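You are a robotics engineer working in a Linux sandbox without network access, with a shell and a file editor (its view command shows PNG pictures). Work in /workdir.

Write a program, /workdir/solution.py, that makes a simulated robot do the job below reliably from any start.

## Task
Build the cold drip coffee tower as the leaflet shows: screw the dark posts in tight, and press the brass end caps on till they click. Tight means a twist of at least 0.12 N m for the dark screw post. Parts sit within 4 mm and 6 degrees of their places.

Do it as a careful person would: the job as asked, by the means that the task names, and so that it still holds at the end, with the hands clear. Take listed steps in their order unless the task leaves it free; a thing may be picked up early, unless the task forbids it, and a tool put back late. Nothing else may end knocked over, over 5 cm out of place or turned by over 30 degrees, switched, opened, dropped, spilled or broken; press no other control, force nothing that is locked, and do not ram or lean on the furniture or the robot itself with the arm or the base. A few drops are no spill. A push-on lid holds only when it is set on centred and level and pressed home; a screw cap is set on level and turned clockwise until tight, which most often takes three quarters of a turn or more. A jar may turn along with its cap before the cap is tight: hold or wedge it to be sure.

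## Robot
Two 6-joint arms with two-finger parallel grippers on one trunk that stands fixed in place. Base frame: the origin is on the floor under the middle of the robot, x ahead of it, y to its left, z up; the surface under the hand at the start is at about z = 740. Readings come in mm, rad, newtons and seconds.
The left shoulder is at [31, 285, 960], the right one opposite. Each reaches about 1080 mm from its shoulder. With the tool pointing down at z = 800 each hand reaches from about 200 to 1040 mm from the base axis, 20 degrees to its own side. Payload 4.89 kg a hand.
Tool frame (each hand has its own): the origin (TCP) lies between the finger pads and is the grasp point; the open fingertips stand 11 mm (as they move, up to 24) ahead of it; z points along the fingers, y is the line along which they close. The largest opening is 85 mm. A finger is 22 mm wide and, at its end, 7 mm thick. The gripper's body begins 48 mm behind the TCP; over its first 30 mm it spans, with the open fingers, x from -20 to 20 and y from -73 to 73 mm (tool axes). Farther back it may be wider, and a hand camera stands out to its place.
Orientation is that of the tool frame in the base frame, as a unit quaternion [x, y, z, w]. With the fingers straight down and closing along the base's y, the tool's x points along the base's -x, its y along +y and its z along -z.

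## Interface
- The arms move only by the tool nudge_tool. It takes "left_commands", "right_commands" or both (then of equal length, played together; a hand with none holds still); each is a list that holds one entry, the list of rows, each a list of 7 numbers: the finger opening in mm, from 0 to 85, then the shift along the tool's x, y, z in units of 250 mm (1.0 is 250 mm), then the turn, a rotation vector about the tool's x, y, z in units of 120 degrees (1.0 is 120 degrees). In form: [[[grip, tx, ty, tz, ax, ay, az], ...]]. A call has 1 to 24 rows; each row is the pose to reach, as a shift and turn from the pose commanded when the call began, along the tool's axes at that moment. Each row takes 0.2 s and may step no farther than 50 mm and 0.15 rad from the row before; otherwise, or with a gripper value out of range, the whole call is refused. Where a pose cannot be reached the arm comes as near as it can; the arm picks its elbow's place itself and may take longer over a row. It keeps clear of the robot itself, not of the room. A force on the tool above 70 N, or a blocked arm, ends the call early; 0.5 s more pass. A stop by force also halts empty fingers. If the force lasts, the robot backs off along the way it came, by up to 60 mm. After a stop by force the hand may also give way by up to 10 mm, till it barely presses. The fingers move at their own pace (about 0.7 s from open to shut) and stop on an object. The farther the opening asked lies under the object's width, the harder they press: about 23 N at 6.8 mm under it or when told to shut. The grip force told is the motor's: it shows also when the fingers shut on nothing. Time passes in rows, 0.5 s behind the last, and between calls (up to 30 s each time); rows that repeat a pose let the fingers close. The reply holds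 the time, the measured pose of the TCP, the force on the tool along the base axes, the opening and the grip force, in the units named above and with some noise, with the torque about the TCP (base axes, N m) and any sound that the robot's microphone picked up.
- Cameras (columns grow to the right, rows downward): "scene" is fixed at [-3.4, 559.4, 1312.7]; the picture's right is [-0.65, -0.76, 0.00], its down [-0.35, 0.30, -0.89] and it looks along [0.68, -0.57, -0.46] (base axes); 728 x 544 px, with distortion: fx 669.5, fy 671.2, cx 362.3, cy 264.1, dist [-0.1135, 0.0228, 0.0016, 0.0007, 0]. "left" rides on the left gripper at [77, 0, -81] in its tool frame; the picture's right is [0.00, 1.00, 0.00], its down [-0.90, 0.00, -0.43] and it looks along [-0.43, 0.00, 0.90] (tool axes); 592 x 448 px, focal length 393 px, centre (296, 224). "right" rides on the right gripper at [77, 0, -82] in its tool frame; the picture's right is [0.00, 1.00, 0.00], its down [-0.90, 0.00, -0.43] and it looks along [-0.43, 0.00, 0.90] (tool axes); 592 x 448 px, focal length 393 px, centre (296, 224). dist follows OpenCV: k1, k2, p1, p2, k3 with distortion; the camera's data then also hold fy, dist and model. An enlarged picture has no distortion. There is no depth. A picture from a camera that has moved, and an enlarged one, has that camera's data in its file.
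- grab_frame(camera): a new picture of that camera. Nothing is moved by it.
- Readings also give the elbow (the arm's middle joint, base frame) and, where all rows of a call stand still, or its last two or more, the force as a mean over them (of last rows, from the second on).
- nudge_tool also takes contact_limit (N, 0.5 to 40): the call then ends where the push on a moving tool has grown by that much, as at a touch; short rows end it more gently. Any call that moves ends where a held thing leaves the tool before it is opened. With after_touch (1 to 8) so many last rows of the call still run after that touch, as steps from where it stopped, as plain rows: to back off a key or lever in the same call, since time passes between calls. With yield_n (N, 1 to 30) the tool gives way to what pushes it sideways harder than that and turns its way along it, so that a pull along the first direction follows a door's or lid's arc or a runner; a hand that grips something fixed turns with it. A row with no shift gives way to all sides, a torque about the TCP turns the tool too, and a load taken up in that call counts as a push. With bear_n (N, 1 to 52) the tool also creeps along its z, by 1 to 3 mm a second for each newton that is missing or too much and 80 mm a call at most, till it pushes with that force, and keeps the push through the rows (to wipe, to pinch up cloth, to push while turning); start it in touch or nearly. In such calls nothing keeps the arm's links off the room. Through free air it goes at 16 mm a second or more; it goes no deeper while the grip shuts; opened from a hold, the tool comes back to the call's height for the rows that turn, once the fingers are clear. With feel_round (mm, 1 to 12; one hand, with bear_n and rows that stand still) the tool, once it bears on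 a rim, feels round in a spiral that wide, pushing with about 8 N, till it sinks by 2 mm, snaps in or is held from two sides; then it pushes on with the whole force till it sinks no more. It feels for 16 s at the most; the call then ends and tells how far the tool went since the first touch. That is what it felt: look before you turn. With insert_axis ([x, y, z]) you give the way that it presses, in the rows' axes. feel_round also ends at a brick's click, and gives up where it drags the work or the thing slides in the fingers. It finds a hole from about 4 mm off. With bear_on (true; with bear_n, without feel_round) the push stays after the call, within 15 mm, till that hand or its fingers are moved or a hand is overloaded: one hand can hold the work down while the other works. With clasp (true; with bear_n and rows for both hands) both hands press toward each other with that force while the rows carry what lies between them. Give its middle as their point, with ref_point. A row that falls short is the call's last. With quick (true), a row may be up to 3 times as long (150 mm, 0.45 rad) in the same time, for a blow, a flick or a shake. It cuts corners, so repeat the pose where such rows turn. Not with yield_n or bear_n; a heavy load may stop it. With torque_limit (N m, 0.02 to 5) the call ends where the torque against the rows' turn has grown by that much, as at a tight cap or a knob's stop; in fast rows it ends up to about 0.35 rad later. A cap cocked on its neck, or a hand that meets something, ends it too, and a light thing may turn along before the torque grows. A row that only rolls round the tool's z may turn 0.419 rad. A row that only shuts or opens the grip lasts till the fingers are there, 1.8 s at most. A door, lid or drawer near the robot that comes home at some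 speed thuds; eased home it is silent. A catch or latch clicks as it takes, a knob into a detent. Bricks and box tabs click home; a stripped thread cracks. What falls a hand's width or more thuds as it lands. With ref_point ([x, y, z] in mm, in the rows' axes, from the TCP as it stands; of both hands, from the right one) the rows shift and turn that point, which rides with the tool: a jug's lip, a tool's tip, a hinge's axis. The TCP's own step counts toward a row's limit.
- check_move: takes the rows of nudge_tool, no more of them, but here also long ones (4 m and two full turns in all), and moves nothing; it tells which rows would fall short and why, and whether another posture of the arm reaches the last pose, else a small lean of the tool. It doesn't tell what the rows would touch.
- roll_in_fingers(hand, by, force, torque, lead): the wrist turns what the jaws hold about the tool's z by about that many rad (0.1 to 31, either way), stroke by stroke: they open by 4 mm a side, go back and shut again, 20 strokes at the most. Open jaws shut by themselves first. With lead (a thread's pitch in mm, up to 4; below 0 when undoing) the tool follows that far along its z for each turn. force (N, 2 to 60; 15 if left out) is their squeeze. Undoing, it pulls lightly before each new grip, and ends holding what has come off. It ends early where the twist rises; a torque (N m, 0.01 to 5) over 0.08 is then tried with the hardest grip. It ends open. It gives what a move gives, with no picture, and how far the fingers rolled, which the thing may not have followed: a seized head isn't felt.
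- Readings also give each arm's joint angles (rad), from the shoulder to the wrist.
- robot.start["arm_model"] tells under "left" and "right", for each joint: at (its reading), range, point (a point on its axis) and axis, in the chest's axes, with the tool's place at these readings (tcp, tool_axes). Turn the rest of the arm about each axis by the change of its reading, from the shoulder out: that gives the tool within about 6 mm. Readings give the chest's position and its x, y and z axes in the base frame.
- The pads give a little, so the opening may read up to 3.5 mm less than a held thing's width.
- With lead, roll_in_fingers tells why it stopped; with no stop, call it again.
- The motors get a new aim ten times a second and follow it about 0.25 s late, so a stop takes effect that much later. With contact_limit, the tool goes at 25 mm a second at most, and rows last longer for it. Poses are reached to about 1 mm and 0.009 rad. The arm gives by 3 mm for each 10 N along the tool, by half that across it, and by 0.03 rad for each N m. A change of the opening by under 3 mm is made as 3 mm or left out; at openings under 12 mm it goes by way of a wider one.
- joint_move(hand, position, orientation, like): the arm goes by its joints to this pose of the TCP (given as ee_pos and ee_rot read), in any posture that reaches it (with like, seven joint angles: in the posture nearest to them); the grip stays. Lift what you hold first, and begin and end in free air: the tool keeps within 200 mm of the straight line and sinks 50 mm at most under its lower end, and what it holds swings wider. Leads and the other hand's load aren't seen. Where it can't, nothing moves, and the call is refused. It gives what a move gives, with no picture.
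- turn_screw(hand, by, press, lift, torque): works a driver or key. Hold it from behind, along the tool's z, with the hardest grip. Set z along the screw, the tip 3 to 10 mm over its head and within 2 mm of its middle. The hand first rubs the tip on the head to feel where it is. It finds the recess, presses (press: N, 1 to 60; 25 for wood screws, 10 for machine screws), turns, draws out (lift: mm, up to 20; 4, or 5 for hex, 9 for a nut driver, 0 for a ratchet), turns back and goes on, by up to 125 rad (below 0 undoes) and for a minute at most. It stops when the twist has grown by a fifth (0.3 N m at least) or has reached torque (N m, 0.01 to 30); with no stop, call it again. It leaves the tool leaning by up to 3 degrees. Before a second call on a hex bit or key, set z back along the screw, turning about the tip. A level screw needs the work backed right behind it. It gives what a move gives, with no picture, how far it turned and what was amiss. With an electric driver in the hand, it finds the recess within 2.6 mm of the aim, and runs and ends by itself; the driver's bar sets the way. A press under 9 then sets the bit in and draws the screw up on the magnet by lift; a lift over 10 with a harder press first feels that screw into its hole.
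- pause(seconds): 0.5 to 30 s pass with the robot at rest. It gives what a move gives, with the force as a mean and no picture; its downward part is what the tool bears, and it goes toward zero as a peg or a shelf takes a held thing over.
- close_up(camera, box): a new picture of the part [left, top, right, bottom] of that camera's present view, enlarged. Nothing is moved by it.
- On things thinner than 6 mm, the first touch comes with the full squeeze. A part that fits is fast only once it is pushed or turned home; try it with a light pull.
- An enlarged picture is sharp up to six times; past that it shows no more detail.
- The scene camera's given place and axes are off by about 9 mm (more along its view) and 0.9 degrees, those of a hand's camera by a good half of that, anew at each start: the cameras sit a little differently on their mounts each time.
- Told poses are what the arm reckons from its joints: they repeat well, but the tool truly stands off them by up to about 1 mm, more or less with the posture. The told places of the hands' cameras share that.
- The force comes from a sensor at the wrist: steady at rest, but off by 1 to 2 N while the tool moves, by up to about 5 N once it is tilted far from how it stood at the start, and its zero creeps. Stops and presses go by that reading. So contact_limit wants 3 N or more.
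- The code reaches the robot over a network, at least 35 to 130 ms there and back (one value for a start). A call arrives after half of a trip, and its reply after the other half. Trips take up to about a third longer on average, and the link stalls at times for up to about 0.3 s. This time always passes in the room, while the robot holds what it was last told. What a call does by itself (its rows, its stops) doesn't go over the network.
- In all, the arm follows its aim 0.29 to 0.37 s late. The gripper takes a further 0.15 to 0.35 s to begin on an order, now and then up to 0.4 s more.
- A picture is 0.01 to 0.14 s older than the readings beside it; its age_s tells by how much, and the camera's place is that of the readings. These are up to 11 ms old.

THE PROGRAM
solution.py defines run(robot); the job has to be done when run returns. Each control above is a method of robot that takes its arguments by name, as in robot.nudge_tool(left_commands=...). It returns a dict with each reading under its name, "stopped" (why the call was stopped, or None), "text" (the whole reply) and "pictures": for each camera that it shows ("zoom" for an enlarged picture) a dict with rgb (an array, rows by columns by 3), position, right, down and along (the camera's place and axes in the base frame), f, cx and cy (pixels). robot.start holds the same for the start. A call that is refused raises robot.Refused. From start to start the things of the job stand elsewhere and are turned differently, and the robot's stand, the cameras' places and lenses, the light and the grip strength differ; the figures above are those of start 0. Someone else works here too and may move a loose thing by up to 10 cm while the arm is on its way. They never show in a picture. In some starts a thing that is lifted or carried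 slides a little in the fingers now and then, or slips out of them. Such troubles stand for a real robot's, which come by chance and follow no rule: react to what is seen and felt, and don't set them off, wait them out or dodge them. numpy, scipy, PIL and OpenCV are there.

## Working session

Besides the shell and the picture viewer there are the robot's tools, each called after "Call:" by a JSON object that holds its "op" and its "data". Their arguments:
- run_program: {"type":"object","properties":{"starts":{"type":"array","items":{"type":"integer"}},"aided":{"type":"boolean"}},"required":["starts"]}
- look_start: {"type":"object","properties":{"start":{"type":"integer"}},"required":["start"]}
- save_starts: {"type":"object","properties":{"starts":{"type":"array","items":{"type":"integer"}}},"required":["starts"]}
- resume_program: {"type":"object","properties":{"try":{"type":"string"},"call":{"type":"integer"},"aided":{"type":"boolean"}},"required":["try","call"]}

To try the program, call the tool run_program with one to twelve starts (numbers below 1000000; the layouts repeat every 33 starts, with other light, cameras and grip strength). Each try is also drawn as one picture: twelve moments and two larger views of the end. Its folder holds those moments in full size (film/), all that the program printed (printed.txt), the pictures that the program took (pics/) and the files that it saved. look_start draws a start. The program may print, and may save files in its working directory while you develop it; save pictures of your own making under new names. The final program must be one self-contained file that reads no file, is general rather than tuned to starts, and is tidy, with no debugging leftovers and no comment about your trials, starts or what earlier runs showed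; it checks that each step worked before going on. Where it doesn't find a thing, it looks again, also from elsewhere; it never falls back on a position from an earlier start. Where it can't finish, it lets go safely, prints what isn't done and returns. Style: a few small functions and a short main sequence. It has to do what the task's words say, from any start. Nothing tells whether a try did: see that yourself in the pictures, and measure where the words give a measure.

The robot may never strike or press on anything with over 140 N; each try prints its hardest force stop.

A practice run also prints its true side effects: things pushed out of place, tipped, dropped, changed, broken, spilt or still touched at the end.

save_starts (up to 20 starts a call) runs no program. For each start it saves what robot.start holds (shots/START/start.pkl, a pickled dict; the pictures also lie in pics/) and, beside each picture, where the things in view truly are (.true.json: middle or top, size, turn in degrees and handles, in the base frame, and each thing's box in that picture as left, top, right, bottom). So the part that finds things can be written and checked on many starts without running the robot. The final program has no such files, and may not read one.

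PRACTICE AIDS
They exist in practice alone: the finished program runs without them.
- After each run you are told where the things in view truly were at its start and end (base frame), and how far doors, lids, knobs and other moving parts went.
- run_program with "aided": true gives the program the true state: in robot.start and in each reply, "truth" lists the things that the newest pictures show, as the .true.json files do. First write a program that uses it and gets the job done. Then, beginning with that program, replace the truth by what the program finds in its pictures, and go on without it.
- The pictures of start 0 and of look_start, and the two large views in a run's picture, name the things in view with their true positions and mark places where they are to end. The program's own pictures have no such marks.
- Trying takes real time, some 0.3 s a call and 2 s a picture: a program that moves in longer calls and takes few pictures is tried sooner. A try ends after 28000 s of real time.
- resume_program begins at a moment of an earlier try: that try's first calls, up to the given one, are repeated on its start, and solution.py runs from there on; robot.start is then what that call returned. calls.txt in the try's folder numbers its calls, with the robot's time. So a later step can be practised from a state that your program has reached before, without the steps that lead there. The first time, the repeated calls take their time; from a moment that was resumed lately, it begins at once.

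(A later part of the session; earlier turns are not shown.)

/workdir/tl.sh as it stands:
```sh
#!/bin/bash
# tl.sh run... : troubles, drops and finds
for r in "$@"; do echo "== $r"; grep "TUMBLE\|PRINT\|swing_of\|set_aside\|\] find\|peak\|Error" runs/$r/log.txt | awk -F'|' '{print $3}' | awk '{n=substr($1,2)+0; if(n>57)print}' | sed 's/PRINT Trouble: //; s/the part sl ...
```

Call:
{"op": "run_program", "data": {"starts": [5,9,12,13,16,17,21,24], "aided": true}}

```text
start 5: the program ran to its end; ended at 2505 s after 947 calls; force stops 0; side effects: none; picture: runs/022_start5/film.png
truly, at the start (base frame, mm): drip tower base middle [620.0, -24.0, 750.0], turned -6.0 degrees; pale long post middle [728.0, 307.0, 838.0], turned -70.0 degrees; pale long post middle [747.0, 255.0, 838.0], turned -70.0 degrees; pale long post middle [766.0, 202.0, 838.0], turned -70.0 degrees; pale long post middle [785.0, 149.0, 838.0], turned -70.0 degrees; tower plate middle [538.0, 238.0, 759.0], turned -87.0 degrees; tower plate middle [515.0, -223.0, 759.0], turned -93.0 degrees; coffee carafe middle [718.0, -479.0, 778.0], turned -7.0 degrees; glass funnel middle [477.0, -32.0, 783.0], turned 59.0 degrees; coffee basket middle [800.0, -307.0, 775.0], turned 52.0 degrees; drip screen middle [830.0, -187.0, 751.0], turned -44.0 degrees; water globe middle [690.0, -259.0, 811.0], turned -94.0 degrees; globe lid middle [551.0, -381.0, 757.0], turned -136.0 degrees; dark screw post middle [672.0, 287.0, 821.0], turned -70.0 degrees; brass end cap middle [588.0, 391.0, 752.0], turned -58.0 degrees; dark screw post middle [691.0, 234.0, 821.0], turned -70.0 degrees
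truly, at the end (base frame, mm): drip tower base middle [618.0, -24.0, 750.0], turned -8.0 degrees; pale long post middle [552.0, 30.0, 954.0], turned -96.0 degrees; pale long post middle [682.0, -79.0, 954.0], turned -98.0 degrees; pale long post middle [540.0, -59.0, 954.0], turned -98.0 degrees; pale long post middle [695.0, 10.0, 954.0], turned -82.0 degrees; tower plate middle [617.0, -24.0, 1015.0], turned 172.0 degrees; tower plate middle [617.0, -25.0, 870.0], turned -8.0 degrees; coffee carafe middle [616.0, -24.0, 794.0], turned 30.0 degrees; glass funnel middle [617.0, -24.0, 888.0], turned 52.0 degrees; coffee basket middle [617.0, -24.0, 914.0], turned 74.0 degrees; drip screen middle [616.0, -25.0, 951.0], turned -22.0 degrees; water globe middle [617.0, -24.0, 1043.0], turned -69.0 degrees; globe lid middle [617.0, -23.0, 1116.0], turned 160.0 degrees; dark screw post middle [540.0, -59.0, 821.0], turned -68.0 degrees; brass end cap middle [682.0, -79.0, 1033.0], turned -97.0 degrees; dark screw post middle [552.0, 30.0, 821.0], turned -83.0 degrees
Trouble: the part slipped out of the fingers.
Trouble: the part slipped out of the fingers.
Trouble: the part slipped out of the fingers.
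Trouble: the part slipped out of the fingers.
Trouble: the part slipped out of the fingers.
The tower is built.

start 9: the program ran to its end; ended at 3847 s after 1505 calls; force stops 0; side effects: none; picture: runs/022_start9/film.png
truly, at the start (base frame, mm): drip tower base middle [907.0, 61.0, 750.0], turned 13.0 degrees; pale long post middle [865.0, 365.0, 838.0], turned -105.0 degrees; pale long post middle [850.0, 312.0, 838.0], turned -105.0 degrees; pale long post middle [835.0, 258.0, 838.0], turned -105.0 degrees; pale long post middle [820.0, 204.0, 838.0], turned -105.0 degrees; tower plate middle [590.0, 230.0, 759.0], turned -83.0 degrees; tower plate middle [592.0, -125.0, 759.0], turned -102.0 degrees; coffee carafe middle [815.0, -451.0, 778.0], turned 67.0 degrees; glass funnel middle [736.0, 15.0, 783.0], turned -78.0 degrees; coffee basket middle [654.0, -298.0, 775.0], turned -13.0 degrees; drip screen middle [794.0, -331.0, 751.0], turned 147.0 degrees; water globe middle [897.0, -242.0, 803.0], turned 84.0 degrees; globe lid middle [582.0, -465.0, 757.0], turned -162.0 degrees; dark screw post middle [807.0, 381.0, 821.0], turned -105.0 degrees; brass end cap middle [602.0, 408.0, 752.0], turned -89.0 degrees; dark screw post middle [792.0, 327.0, 821.0], turned -105.0 degrees
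truly, at the end (base frame, mm): drip tower base middle [908.0, 61.0, 750.0], turned 12.0 degrees; pale long post middle [828.0, 89.0, 954.0], turned -123.0 degrees; pale long post middle [847.0, 2.0, 954.0], turned -139.0 degrees; pale long post middle [968.0, 120.0, 954.0], turned -137.0 degrees; pale long post middle [988.0, 32.0, 954.0], turned -152.0 degrees; tower plate middle [907.0, 61.0, 870.0], turned -168.0 degrees; tower plate middle [907.0, 61.0, 1015.0], turned 12.0 degrees; coffee carafe middle [909.0, 61.0, 794.0], turned 124.0 degrees; glass funnel middle [908.0, 61.0, 888.0], turned -67.0 degrees; coffee basket middle [909.0, 62.0, 914.0], turned -8.0 degrees; drip screen middle [909.0, 63.0, 951.0], turned 179.0 degrees; water globe middle [906.0, 60.0, 1043.0], turned 111.0 degrees; globe lid middle [906.0, 59.0, 1116.0], turned -117.0 degrees; dark screw post middle [828.0, 90.0, 821.0], turned -106.0 degrees; brass end cap middle [968.0, 120.0, 1033.0], turned -122.0 degrees; dark screw post middle [847.0, 2.0, 821.0], turned -103.0 degrees
Trouble: the part slipped out of the fingers.
Trouble: the part slipped out of the fingers.
Trouble: the basket does not go into its place.
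Trouble: the part slipped out of the fingers.
Trouble: the part slipped out of the fingers.
Trouble: the part slipped out of the fingers.
Trouble: the part slipped out of the fingers.
Trouble: the part slipped out of the fingers.
Trouble: the part slipped out of the fingers.
Trouble: the fingers did not close on the cap.
The tower is built.

start 12: the program ran to its end; ended at 3470 s after 1298 calls; force stops 0; side effects: none; picture: runs/022_start12/film.png
truly, at the start (base frame, mm): drip tower base middle [655.0, -73.0, 750.0], turned -174.0 degrees; pale long post middle [895.0, 255.0, 838.0], turned -76.0 degrees; pale long post middle [908.0, 201.0, 838.0], turned -76.0 degrees; pale long post middle [922.0, 146.0, 838.0], turned -76.0 degrees; pale long post middle [935.0, 92.0, 838.0], turned -76.0 degrees; tower plate middle [637.0, 180.0, 759.0], turned -90.0 degrees; tower plate middle [619.0, -297.0, 759.0], turned -84.0 degrees; coffee carafe middle [911.0, -236.0, 778.0], turned -14.0 degrees; glass funnel middle [824.0, -72.0, 783.0], turned 135.0 degrees; coffee basket middle [876.0, -397.0, 775.0], turned -141.0 degrees; drip screen middle [889.0, -319.0, 751.0], turned -17.0 degrees; water globe middle [775.0, -325.0, 811.0], turned -92.0 degrees; globe lid middle [708.0, -471.0, 757.0], turned 40.0 degrees; dark screw post middle [837.0, 241.0, 821.0], turned -76.0 degrees; brass end cap middle [610.0, 334.0, 752.0], turned -56.0 degrees; dark screw post middle [850.0, 186.0, 821.0], turned -76.0 degrees
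truly, at the end (base frame, mm): drip tower base middle [652.0, -71.0, 750.0], turned -173.0 degrees; pale long post middle [729.0, -107.0, 954.0], turned -98.0 degrees; pale long post middle [718.0, -18.0, 954.0], turned -98.0 degrees; pale long post middle [586.0, -124.0, 954.0], turned -98.0 degrees; pale long post middle [575.0, -35.0, 954.0], turned -98.0 degrees; tower plate middle [652.0, -70.0, 870.0], turned -173.0 degrees; tower plate middle [652.0, -71.0, 1015.0], turned 7.0 degrees; coffee carafe middle [652.0, -69.0, 794.0], turned -7.0 degrees; glass funnel middle [652.0, -69.0, 888.0], turned 143.0 degrees; coffee basket middle [652.0, -68.0, 914.0], turned -119.0 degrees; drip screen middle [652.0, -67.0, 951.0], turned 4.0 degrees; water globe middle [651.0, -71.0, 1043.0], turned -68.0 degrees; globe lid middle [633.0, -170.0, 758.0], turned -37.0 degrees; dark screw post middle [729.0, -107.0, 821.0], turned -34.0 degrees; brass end cap middle [575.0, -35.0, 1033.0], turned -93.0 degrees; dark screw post middle [718.0, -17.0, 821.0], turned -32.0 degrees
Trouble: the part slipped out of the fingers.
Trouble: the part slipped out of the fingers.
Trouble: the part slipped out of the fingers.
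Trouble: the part slipped out of the fingers.
Trouble: the part slipped out of the fingers.
Trouble: the fingers did not close on the lid.
Trouble: the fingers did not close on the lid.
Trouble: the fingers did not close on the lid.
Trouble: the fingers did not close on the lid.
Trouble: the fingers did not close on the lid.
Trouble: the fingers did not close on the lid.
Not built in: lid.

start 13: the program ran to its end; ended at 1998 s after 630 calls; force stops 0; side effects: none; picture: runs/022_start13/film.png
truly, at the start (base frame, mm): drip tower base middle [796.0, -3.0, 750.0], turned 154.0 degrees; pale long post middle [840.0, 336.0, 838.0], turned -89.0 degrees; pale long post middle [841.0, 280.0, 838.0], turned -89.0 degrees; pale long post middle [842.0, 224.0, 838.0], turned -89.0 degrees; pale long post middle [843.0, 168.0, 838.0], turned -89.0 degrees; tower plate middle [662.0, 223.0, 759.0], turned -92.0 degrees; tower plate middle [590.0, -219.0, 759.0], turned -92.0 degrees; coffee carafe middle [726.0, -500.0, 778.0], turned 70.0 degrees; glass funnel middle [906.0, 39.0, 783.0], turned 6.0 degrees; coffee basket middle [876.0, -298.0, 775.0], turned 30.0 degrees; drip screen middle [651.0, -412.0, 751.0], turned -105.0 degrees; water globe middle [773.0, -306.0, 811.0], turned -89.0 degrees; globe lid middle [622.0, -533.0, 757.0], turned 90.0 degrees; dark screw post middle [780.0, 335.0, 821.0], turned -89.0 degrees; brass end cap middle [521.0, 301.0, 752.0], turned -88.0 degrees; dark screw post middle [781.0, 279.0, 821.0], turned -89.0 degrees
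truly, at the end (base frame, mm): drip tower base middle [794.0, 0.0, 750.0], turned 154.0 degrees; pale long post middle [840.0, 336.0, 838.0], turned -89.0 degrees; pale long post middle [841.0, 280.0, 838.0], turned -89.0 degrees; pale long post middle [842.0, 224.0, 838.0], turned -89.0 degrees; pale long post middle [843.0, 168.0, 838.0], turned -89.0 degrees; tower plate middle [662.0, 223.0, 759.0], turned -92.0 degrees; tower plate middle [590.0, -219.0, 759.0], turned -92.0 degrees; coffee carafe middle [726.0, -500.0, 778.0], turned 70.0 degrees; glass funnel middle [906.0, 39.0, 783.0], turned 5.0 degrees; coffee basket middle [876.0, -298.0, 775.0], turned 30.0 degrees; drip screen middle [651.0, -412.0, 751.0], turned -105.0 degrees; water globe middle [773.0, -306.0, 811.0], turned -89.0 degrees; globe lid middle [622.0, -533.0, 757.0], turned 90.0 degrees; dark screw post middle [750.0, 72.0, 821.0], turned -116.0 degrees; brass end cap middle [521.0, 301.0, 752.0], turned -88.0 degrees; dark screw post middle [839.0, -72.0, 821.0], turned -101.0 degrees
Trouble: the part slipped out of the fingers.
Trouble: the right hand has no free way.
Trouble: the right hand has no free way.
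Trouble: the right hand has no free way.
Trouble: the right hand has no free way.
Trouble: the right hand has no free way.
Trouble: the right hand has no free way.
Trouble: the right hand has no free way.
Not built in: dark post, carafe, plate, funnel, basket, screen, pale post, pale post, pale post, pale post, plate, cap, cap, cap, cap, globe, lid.

start 16: the program ran to its end; ended at 3184 s after 1143 calls; force stops 0; side effects: none; picture: runs/022_start16/film.png
truly, at the start (base frame, mm): drip tower base middle [725.0, -82.0, 750.0], turned -179.0 degrees; pale long post middle [819.0, 266.0, 838.0], turned -72.0 degrees; pale long post middle [836.0, 213.0, 838.0], turned -72.0 degrees; pale long post middle [854.0, 160.0, 838.0], turned -72.0 degrees; pale long post middle [871.0, 107.0, 838.0], turned -72.0 degrees; tower plate middle [561.0, 100.0, 759.0], turned -89.0 degrees; tower plate middle [594.0, -277.0, 759.0], turned -91.0 degrees; coffee carafe middle [665.0, -573.0, 778.0], turned 126.0 degrees; glass funnel middle [900.0, -430.0, 783.0], turned 159.0 degrees; coffee basket middle [841.0, -217.0, 775.0], turned 99.0 degrees; drip screen middle [574.0, -488.0, 751.0], turned 55.0 degrees; water globe middle [749.0, -403.0, 811.0], turned -81.0 degrees; globe lid middle [821.0, -559.0, 757.0], turned 118.0 degrees; dark screw post middle [762.0, 248.0, 821.0], turned -72.0 degrees; brass end cap middle [548.0, 242.0, 752.0], turned 40.0 degrees; dark screw post middle [779.0, 194.0, 821.0], turned -72.0 degrees
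truly, at the end (base frame, mm): drip tower base middle [720.0, -84.0, 750.0], turned 175.0 degrees; pale long post middle [819.0, 266.0, 838.0], turned -72.0 degrees; pale long post middle [836.0, 213.0, 838.0], turned -72.0 degrees; pale long post middle [854.0, 160.0, 838.0], turned -72.0 degrees; pale long post middle [871.0, 107.0, 838.0], turned -72.0 degrees; tower plate middle [720.0, -84.0, 870.0], turned 175.0 degrees; tower plate middle [593.0, -277.0, 759.0], turned -90.0 degrees; coffee carafe middle [719.0, -85.0, 794.0], turned 124.0 degrees; glass funnel middle [719.0, -83.0, 888.0], turned -175.0 degrees; coffee basket middle [820.0, -275.0, 764.0], turned 151.0 degrees; drip screen middle [574.0, -488.0, 751.0], turned 55.0 degrees; water globe middle [750.0, -404.0, 811.0], turned -81.0 degrees; globe lid middle [821.0, -559.0, 757.0], turned 118.0 degrees; dark screw post middle [644.0, -122.0, 821.0], turned -59.0 degrees; brass end cap middle [548.0, 242.0, 752.0], turned 40.0 degrees; dark screw post middle [653.0, -32.0, 821.0], turned -62.0 degrees
Trouble: the part slipped out of the fingers.
Trouble: the part slipped out of the fingers.
Trouble: the part slipped out of the fingers.
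Trouble: the part slipped out of the fingers.
Trouble: the basket does not go into its place.
Trouble: the part slipped out of the fingers.
Trouble: the basket does not go into its place.
Trouble: the basket is not where it was.
Trouble: the basket is not where it was.
Trouble: the basket is not where it was.
Not built in: basket, screen, pale post, pale post, pale post, pale post, plate, cap, cap, cap, cap, globe, lid.

start 17: the program ran to its end; ended at 3183 s after 1190 calls; force stops 0; side effects: none; picture: runs/022_start17/film.png
truly, at the start (base frame, mm): drip tower base middle [776.0, 13.0, 750.0], turned -22.0 degrees; pale long post middle [901.0, 337.0, 838.0], turned -87.0 degrees; pale long post middle [904.0, 281.0, 838.0], turned -87.0 degrees; pale long post middle [907.0, 225.0, 838.0], turned -87.0 degrees; pale long post middle [910.0, 169.0, 838.0], turned -87.0 degrees; tower plate middle [690.0, 220.0, 759.0], turned -90.0 degrees; tower plate middle [676.0, -253.0, 759.0], turned -101.0 degrees; coffee carafe middle [964.0, -383.0, 778.0], turned -31.0 degrees; glass funnel middle [984.0, -282.0, 783.0], turned -178.0 degrees; coffee basket middle [819.0, -471.0, 775.0], turned 117.0 degrees; drip screen middle [981.0, -206.0, 751.0], turned 73.0 degrees; water globe middle [846.0, -251.0, 811.0], turned -101.0 degrees; globe lid middle [700.0, -459.0, 757.0], turned 129.0 degrees; dark screw post middle [841.0, 333.0, 821.0], turned -87.0 degrees; brass end cap middle [645.0, 354.0, 752.0], turned -65.0 degrees; dark screw post middle [844.0, 277.0, 821.0], turned -87.0 degrees
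truly, at the end (base frame, mm): drip tower base middle [775.0, 11.0, 750.0], turned -24.0 degrees; pale long post middle [858.0, 23.0, 954.0], turned -86.0 degrees; pale long post middle [822.0, -59.0, 954.0], turned -115.0 degrees; pale long post middle [726.0, 81.0, 954.0], turned -99.0 degrees; pale long post middle [690.0, -2.0, 954.0], turned -99.0 degrees; tower plate middle [774.0, 11.0, 870.0], turned -23.0 degrees; tower plate middle [774.0, 11.0, 1015.0], turned -24.0 degrees; coffee carafe middle [776.0, 11.0, 794.0], turned -165.0 degrees; glass funnel middle [774.0, 12.0, 888.0], turned -156.0 degrees; coffee basket middle [774.0, 13.0, 914.0], turned -162.0 degrees; drip screen middle [774.0, 14.0, 951.0], turned 60.0 degrees; water globe middle [775.0, 11.0, 1043.0], turned -83.0 degrees; globe lid middle [775.0, 11.0, 1116.0], turned 162.0 degrees; dark screw post middle [691.0, -1.0, 821.0], turned -107.0 degrees; brass end cap middle [858.0, 23.0, 1033.0], turned -88.0 degrees; dark screw post middle [727.0, 81.0, 821.0], turned -99.0 degrees
Trouble: the part slipped out of the fingers.
Trouble: the carafe is not where it was.
Trouble: the carafe is not where it was.
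Trouble: the fingers did not close on the carafe.
Trouble: the part slipped out of the fingers.
Trouble: the part slipped out of the fingers.
Trouble: the part slipped out of the fingers.
Trouble: the part slipped out of the fingers.
The tower is built.

start 21: the program ran to its end; ended at 3681 s after 1347 calls; force stops 0; side effects: none; picture: runs/022_start21/film.png
truly, at the start (base frame, mm): drip tower base middle [893.0, -40.0, 750.0], turned -4.0 degrees; pale long post middle [898.0, 264.0, 838.0], turned -89.0 degrees; pale long post middle [899.0, 208.0, 838.0], turned -89.0 degrees; pale long post middle [900.0, 152.0, 838.0], turned -89.0 degrees; pale long post middle [901.0, 96.0, 838.0], turned -89.0 degrees; tower plate middle [707.0, 166.0, 759.0], turned -76.0 degrees; tower plate middle [708.0, -264.0, 759.0], turned -76.0 degrees; coffee carafe middle [866.0, -478.0, 778.0], turned -120.0 degrees; glass funnel middle [718.0, -67.0, 783.0], turned -3.0 degrees; coffee basket middle [998.0, -218.0, 775.0], turned 81.0 degrees; drip screen middle [1004.0, -373.0, 751.0], turned 168.0 degrees; water globe middle [879.0, -284.0, 811.0], turned -98.0 degrees; globe lid middle [690.0, -489.0, 757.0], turned -68.0 degrees; dark screw post middle [838.0, 262.0, 821.0], turned -89.0 degrees; brass end cap middle [632.0, 377.0, 752.0], turned -84.0 degrees; dark screw post middle [839.0, 207.0, 821.0], turned -89.0 degrees
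truly, at the end (base frame, mm): drip tower base middle [890.0, -40.0, 750.0], turned -4.0 degrees; pale long post middle [898.0, 264.0, 838.0], turned -89.0 degrees; pale long post middle [899.0, 208.0, 838.0], turned -89.0 degrees; pale long post middle [900.0, 152.0, 838.0], turned -89.0 degrees; pale long post middle [901.0, 96.0, 838.0], turned -89.0 degrees; tower plate middle [707.0, 166.0, 759.0], turned -76.0 degrees; tower plate middle [891.0, -39.0, 870.0], turned -4.0 degrees; coffee carafe middle [892.0, -39.0, 794.0], turned -95.0 degrees; glass funnel middle [891.0, -39.0, 888.0], turned -2.0 degrees; coffee basket middle [649.0, -66.0, 764.0], turned -98.0 degrees; drip screen middle [1004.0, -373.0, 751.0], turned 168.0 degrees; water globe middle [879.0, -284.0, 811.0], turned -98.0 degrees; globe lid middle [690.0, -489.0, 757.0], turned -68.0 degrees; dark screw post middle [815.0, -79.0, 821.0], turned -76.0 degrees; brass end cap middle [632.0, 377.0, 752.0], turned -84.0 degrees; dark screw post middle [822.0, 10.0, 821.0], turned -90.0 degrees
Trouble: the part slipped out of the fingers.
Trouble: the part slipped out of the fingers.
Trouble: the part slipped out of the fingers.
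Trouble: the basket does not go into its place.
Trouble: the basket has swung round in the fingers.
Trouble: the basket does not go into its place.
Trouble: the basket has swung round in the fingers.
Trouble: the basket does not go into its place.
Not built in: basket, screen, pale post, pale post, pale post, pale post, plate, cap, cap, cap, cap, globe, lid.

start 24: the program ran to its end; ended at 4080 s after 1601 calls; force stops 0; side effects: none; picture: runs/022_start24/film.png
truly, at the start (base frame, mm): drip tower base middle [899.0, 48.0, 750.0], turned 178.0 degrees; pale long post middle [865.0, 335.0, 838.0], turned -89.0 degrees; pale long post middle [867.0, 279.0, 838.0], turned -89.0 degrees; pale long post middle [868.0, 223.0, 838.0], turned -89.0 degrees; pale long post middle [869.0, 167.0, 838.0], turned -89.0 degrees; tower plate middle [689.0, 221.0, 759.0], turned -95.0 degrees; tower plate middle [631.0, -255.0, 759.0], turned -83.0 degrees; coffee carafe middle [843.0, -490.0, 778.0], turned 2.0 degrees; glass funnel middle [630.0, -5.0, 783.0], turned 14.0 degrees; coffee basket middle [856.0, -121.0, 775.0], turned -101.0 degrees; drip screen middle [691.0, -88.0, 751.0], turned 7.0 degrees; water globe middle [784.0, -309.0, 811.0], turned -113.0 degrees; globe lid middle [725.0, -474.0, 757.0], turned -106.0 degrees; dark screw post middle [805.0, 333.0, 821.0], turned -89.0 degrees; brass end cap middle [622.0, 387.0, 752.0], turned -116.0 degrees; dark screw post middle [807.0, 277.0, 821.0], turned -89.0 degrees
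truly, at the end (base frame, mm): drip tower base middle [894.0, 50.0, 750.0], turned 173.0 degrees; pale long post middle [955.0, 84.0, 954.0], turned -94.0 degrees; pale long post middle [960.0, -3.0, 954.0], turned -98.0 degrees; pale long post middle [910.0, 85.0, 886.0], turned -110.0 degrees; pale long post middle [821.0, 6.0, 954.0], turned -86.0 degrees; tower plate middle [894.0, 50.0, 870.0], turned 174.0 degrees; tower plate middle [866.0, 65.0, 981.0], turned -22.0 degrees; coffee carafe middle [892.0, 50.0, 794.0], turned 22.0 degrees; glass funnel middle [894.0, 49.0, 888.0], turned 115.0 degrees; coffee basket middle [894.0, 48.0, 914.0], turned -93.0 degrees; drip screen middle [893.0, 48.0, 951.0], turned 30.0 degrees; water globe middle [784.0, -309.0, 811.0], turned -113.0 degrees; globe lid middle [725.0, -474.0, 757.0], turned -106.0 degrees; dark screw post middle [817.0, 14.0, 821.0], turned 71.0 degrees; brass end cap middle [622.0, 387.0, 752.0], turned -116.0 degrees; dark screw post middle [828.0, 103.0, 821.0], turned -77.0 degrees
Trouble: the part slipped out of the fingers.
Trouble: the part slipped out of the fingers.
Trouble: the dark post is not seen in its place.
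Trouble: the part slipped out of the fingers.
Trouble: the part slipped out of the fingers.
Trouble: the plate is not seen in its place.
Trouble: the left hand met something.
Trouble: the left hand met something.
Trouble: the fingers met something on their way to the pale post.
Trouble: the left hand met something.
Trouble: the pale post can not be brought to its place.
Trouble: the pale post can not be brought to its place.
Not built in: pale post, plate, cap, cap, cap, cap, globe, lid.
```

```bash
cd /workdir; ./tl.sh 022_start16 022_start21 022_start9 | cut -c1-1800; grep -h "peak" runs/022_*/log.txt | awk '{printf "%s ",$NF}'
```

```text
== 022_start16
c230] TUMBLE dark post (777 195 807 y-12 t0)|c231] SLIP|c270] find dark post (777 194 752 y-71 t0) 0.80|c277] find dark post (777 194 752 y-71 t0) 0.77|c343] TUMBLE carafe (707 -177 941 y-13 t0)|c344] SLIP|c383] find carafe (750 -178 772 y-92 t89) 0.87|c390] find carafe (749 -178 773 y103 t90) 0.89|c406] swing_of 0 match 0.45 -> 0.45 TRUE[0 0 0.1] t1|c419] find carafe (609 481 740 y0 t0) 0.81|c419] set_aside carafe True|c460] TUMBLE plate (560 101 882 y91 t0)|c461] SLIP|c500] find plate (568 88 754 y86 t0) 0.91|c558] TUMBLE basket (839 -216 845 y-0 t0)|c559] SLIP|c597] find basket (721 -81 945 y180 t180) 0.51|c604] find basket (834 -254 765 y-107 t89) 0.60|c611] find basket (834 -255 765 y-107 t89) 0.47|c628] swing_of 1 match 0.18 -> 0.72 TRUE[-4 -0 -0.6] t1|c635] swing_of 2 match 0.18 -> 0.72 TRUE[-3 -1 -0.8] t1|c641] swing_of 1 match 0.18 -> 0.69 TRUE[-4 -0 -0.1] t1|c648] swing_of 2 match 0.21 -> 0.72 TRUE[-4 -0 -0.2] t1|c653] swing_of 1 match 0.21 -> 0.72 TRUE[-4 -0 -0.2] t1|c660] swing_of 1 match 0.21 -> 0.73 TRUE[-3 -1 -0.7] t1|c666] swing_of 1 match 0.24 -> 0.70 TRUE[-4 -0 -0.6] t1|c673] swing_of 2 match 0.24 ->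 0.70 TRUE[-3 -1 -0.3] t1|c680] swing_of 2 match 0.26 -> 0.73 TRUE[-4 -1 -0.9] t1|c687] swing_of 2 match 0.26 -> 0.70 TRUE[-2 -0 -0.3] t2|c694] swing_of 2 match 0.23 -> 0.72 TRUE[-3. -1 -0.3] t1|c701] swing_of 1 match 0.23 -> 0.70 TRUE[-3 -1 -0.5] t1|c708] swing_of 1 match 0.26 -> 0.75 TRUE[-3 -0 -0.6] t1|c714] swing_of 0 match 0.24 -> 0.24 TRUE[ 2 -0 -0.1] t1|c720] the basket does not go into its place.|c765] find basket (834 -255 764 y71 t90) 0.47|c772] find basket (834 -255 765 y-108 t89) 0.48|c783] SLIP|c821] find basket (837 -245 765 y-117 t89) 0.57|c828] find basket (837 -245 765 y-116 t89) 0.51|c845] swing_of 0 match 0.31 -> 0.58 TRUE[-4 -0 -0.6] t1|
== 022_start21
c69] TUMBLE dark post (847 89 806 y32 t0)|c70] SLIP|c108] find dark post (847 90 752 y-88 t0) 0.55|c114] find dark post (847 89 760 y0 t0) 0.78|c479] TUMBLE basket (858 -156 885 y55 t0)|c480] SLIP|c519] find basket (582 -35 765 y20 t89) 0.61|c526] find basket (582 -35 765 y-159 t90) 0.60|c540] SLIP|c580] find basket (674 -85 765 y11 t89) 0.49|c586] find basket (674 -84 765 y10 t89) 0.52|c600] swing_of 0 match 0.43 -> 0.43 TRUE[-0 -0 -2.2] t89|c614] find basket (616 -62 765 y179 t91) 0.53|c614] set_aside basket True|c631] swing_of 0 match 0.38 -> 0.38 TRUE[1 2 0.8] t178|c638] swing_of 0 match 0.40 -> 0.40 TRUE[0 1. 2.1] t174|c644] swing_of 0 match 0.40 -> 0.40 TRUE[-0 1. 2.7] t172|c650] swing_of 0 match 0.45 -> 0.45 TRUE[-1 0 3.1] t172|c656] swing_of 0 match 0.42 -> 0.42 TRUE[-0 0 2.8] t172|c661] swing_of 0 match 0.42 -> 0.42 TRUE[-0 0 2.4] t172|c669] swing_of 0 match 0.35 -> 0.35 TRUE[-1 0. 3.6] t171|c676] swing_of 0 match 0.37 -> 0.37 TRUE[-1. 0 3.8] t171|c684] swing_of 0 match 0.35 -> 0.35 TRUE[-1. 0. 2.9] t171|c689] swing_of 0 match 0.42 -> 0.42 TRUE[-0 0 2.8] t171|c694] swing_of 0 match 0.35 -> 0.35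 TRUE[-1 0 3.4] t171|c702] swing_of 0 match 0.37 -> 0.37 TRUE[-1 0 3.4] t171|c709] swing_of 2 match 0.43 -> 0.54 TRUE[4 1 2.8] t171|c717] swing_of 0 match 0.25 -> 0.25 TRUE[-1 0 2.9] t169|c722] the basket does not go into its place.|c766] find basket NONE|c803] find basket (684 -62 765 y-2 t90) 0.49|c809] find basket (1200 -368 810 y180 t180) 0.38|c815] find basket (613 -60 763 y-2 t90) 0.50|c831] swing_of 5 match 0.32 -> 0.58 TRUE[ 2 1 10.5] t177|c837] swing_of 0 match 0.41 -> 0.41 TRUE[1. 0 1.9] t172|c844] swing_of 0 match 0.31 -> 0.31 TRUE[0 1 3. ] t175|c852] swing_of 8 match 0.37 -> 0.59 TRUE[-0. 0 9.3] t171|c860] swing_of 22 match 0.40 -> 0.61 TRUE[14 4 2.8] t164|c86
== 022_start9
c186] TUMBLE dark post (775 271 807 y29 t0)|c187] SLIP|c225] find dark post (776 273 752 y74 t0) 0.78|c232] find dark post (775 273 752 y74 t0) 0.75|c449] find carafe (608 58 740 y0 t0) 0.84|c449] set_aside carafe True|c538] SLIP|c577] find basket (538 -315 764 y44 t89) 0.55|c583] find basket (538 -315 765 y-136 t89) 0.54|c598] swing_of 0 match 0.26 -> 0.26 TRUE[ 1 0 -1.4] t1|c603] swing_of 0 match 0.16 -> 0.16 TRUE[ 1 -0 -1. ] t1|c609] swing_of 0 match 0.23 -> 0.23 TRUE[ 4. 0 -2.8] t4|c616] swing_of 0 match 0.32 -> 0.32 TRUE[ 4. 1 -3. ] t5|c622] swing_of 0 match 0.30 -> 0.30 TRUE[ 4 0 -2.9] t5|c627] swing_of 0 match 0.23 -> 0.23 TRUE[ 3 0 -3.2] t5|c634] swing_of 0 match 0.18 -> 0.18 TRUE[ 4 0 -2.6] t6|c641] swing_of 0 match 0.17 -> 0.17 TRUE[ 4 0 -2.5] t6|c646] swing_of 0 match 0.22 -> 0.22 TRUE[ 4 0 -3.1] t6|c653] swing_of 0 match 0.18 -> 0.18 TRUE[ 4 0 -2.6] t6|c658] swing_of 0 match 0.00 -> 0.00 TRUE[5. 1 1.4] t7|c665] swing_of 0 match 0.02 -> 0.02 TRUE[5. 0 1.7] t7|c670] swing_of 0 match 0.11 -> 0.11 TRUE[ 5 0 -3.1] t7|c676] swing_of 0 match 0.05 -> 0.05 TRUE[6 1 2.6] t9|c680] the basket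 does not go into its place.|c726] find basket (538 -316 764 y-137 t89) 0.54|c733] find basket (538 -316 765 y-137 t89) 0.51|c748] swing_of 0 match 0.52 -> 0.52 TRUE[ 1 -1 -3.2] t1|c770] TUMBLE screen (794 -330 776 y0 t0)|c771] SLIP|c809] find screen (793 -329 740 y0 t0) 0.95|c816] find screen (793 -329 740 y0 t0) 0.95|c893] TUMBLE pale post (848 309 829 y14 t0)|c894] SLIP|c933] find pale post (848 310 760 y74 t0) 0.75|c940] find pale post (848 310 760 y74 t0) 0.72|c994] SLIP|c1033] find plate (589 -127 754 y78 t0) 0.85|c1097] TUMBLE cap (943 136 1055 y-17 t0)|c1098] SLIP|c1137] find cap (924 273 740 y0 t0) 0.64|c1144] find cap (922 284 750 y-67 t85) 0.91|c1213] swing_of 0 match 0.3
313 317 324 427 460 447 323 316 
```

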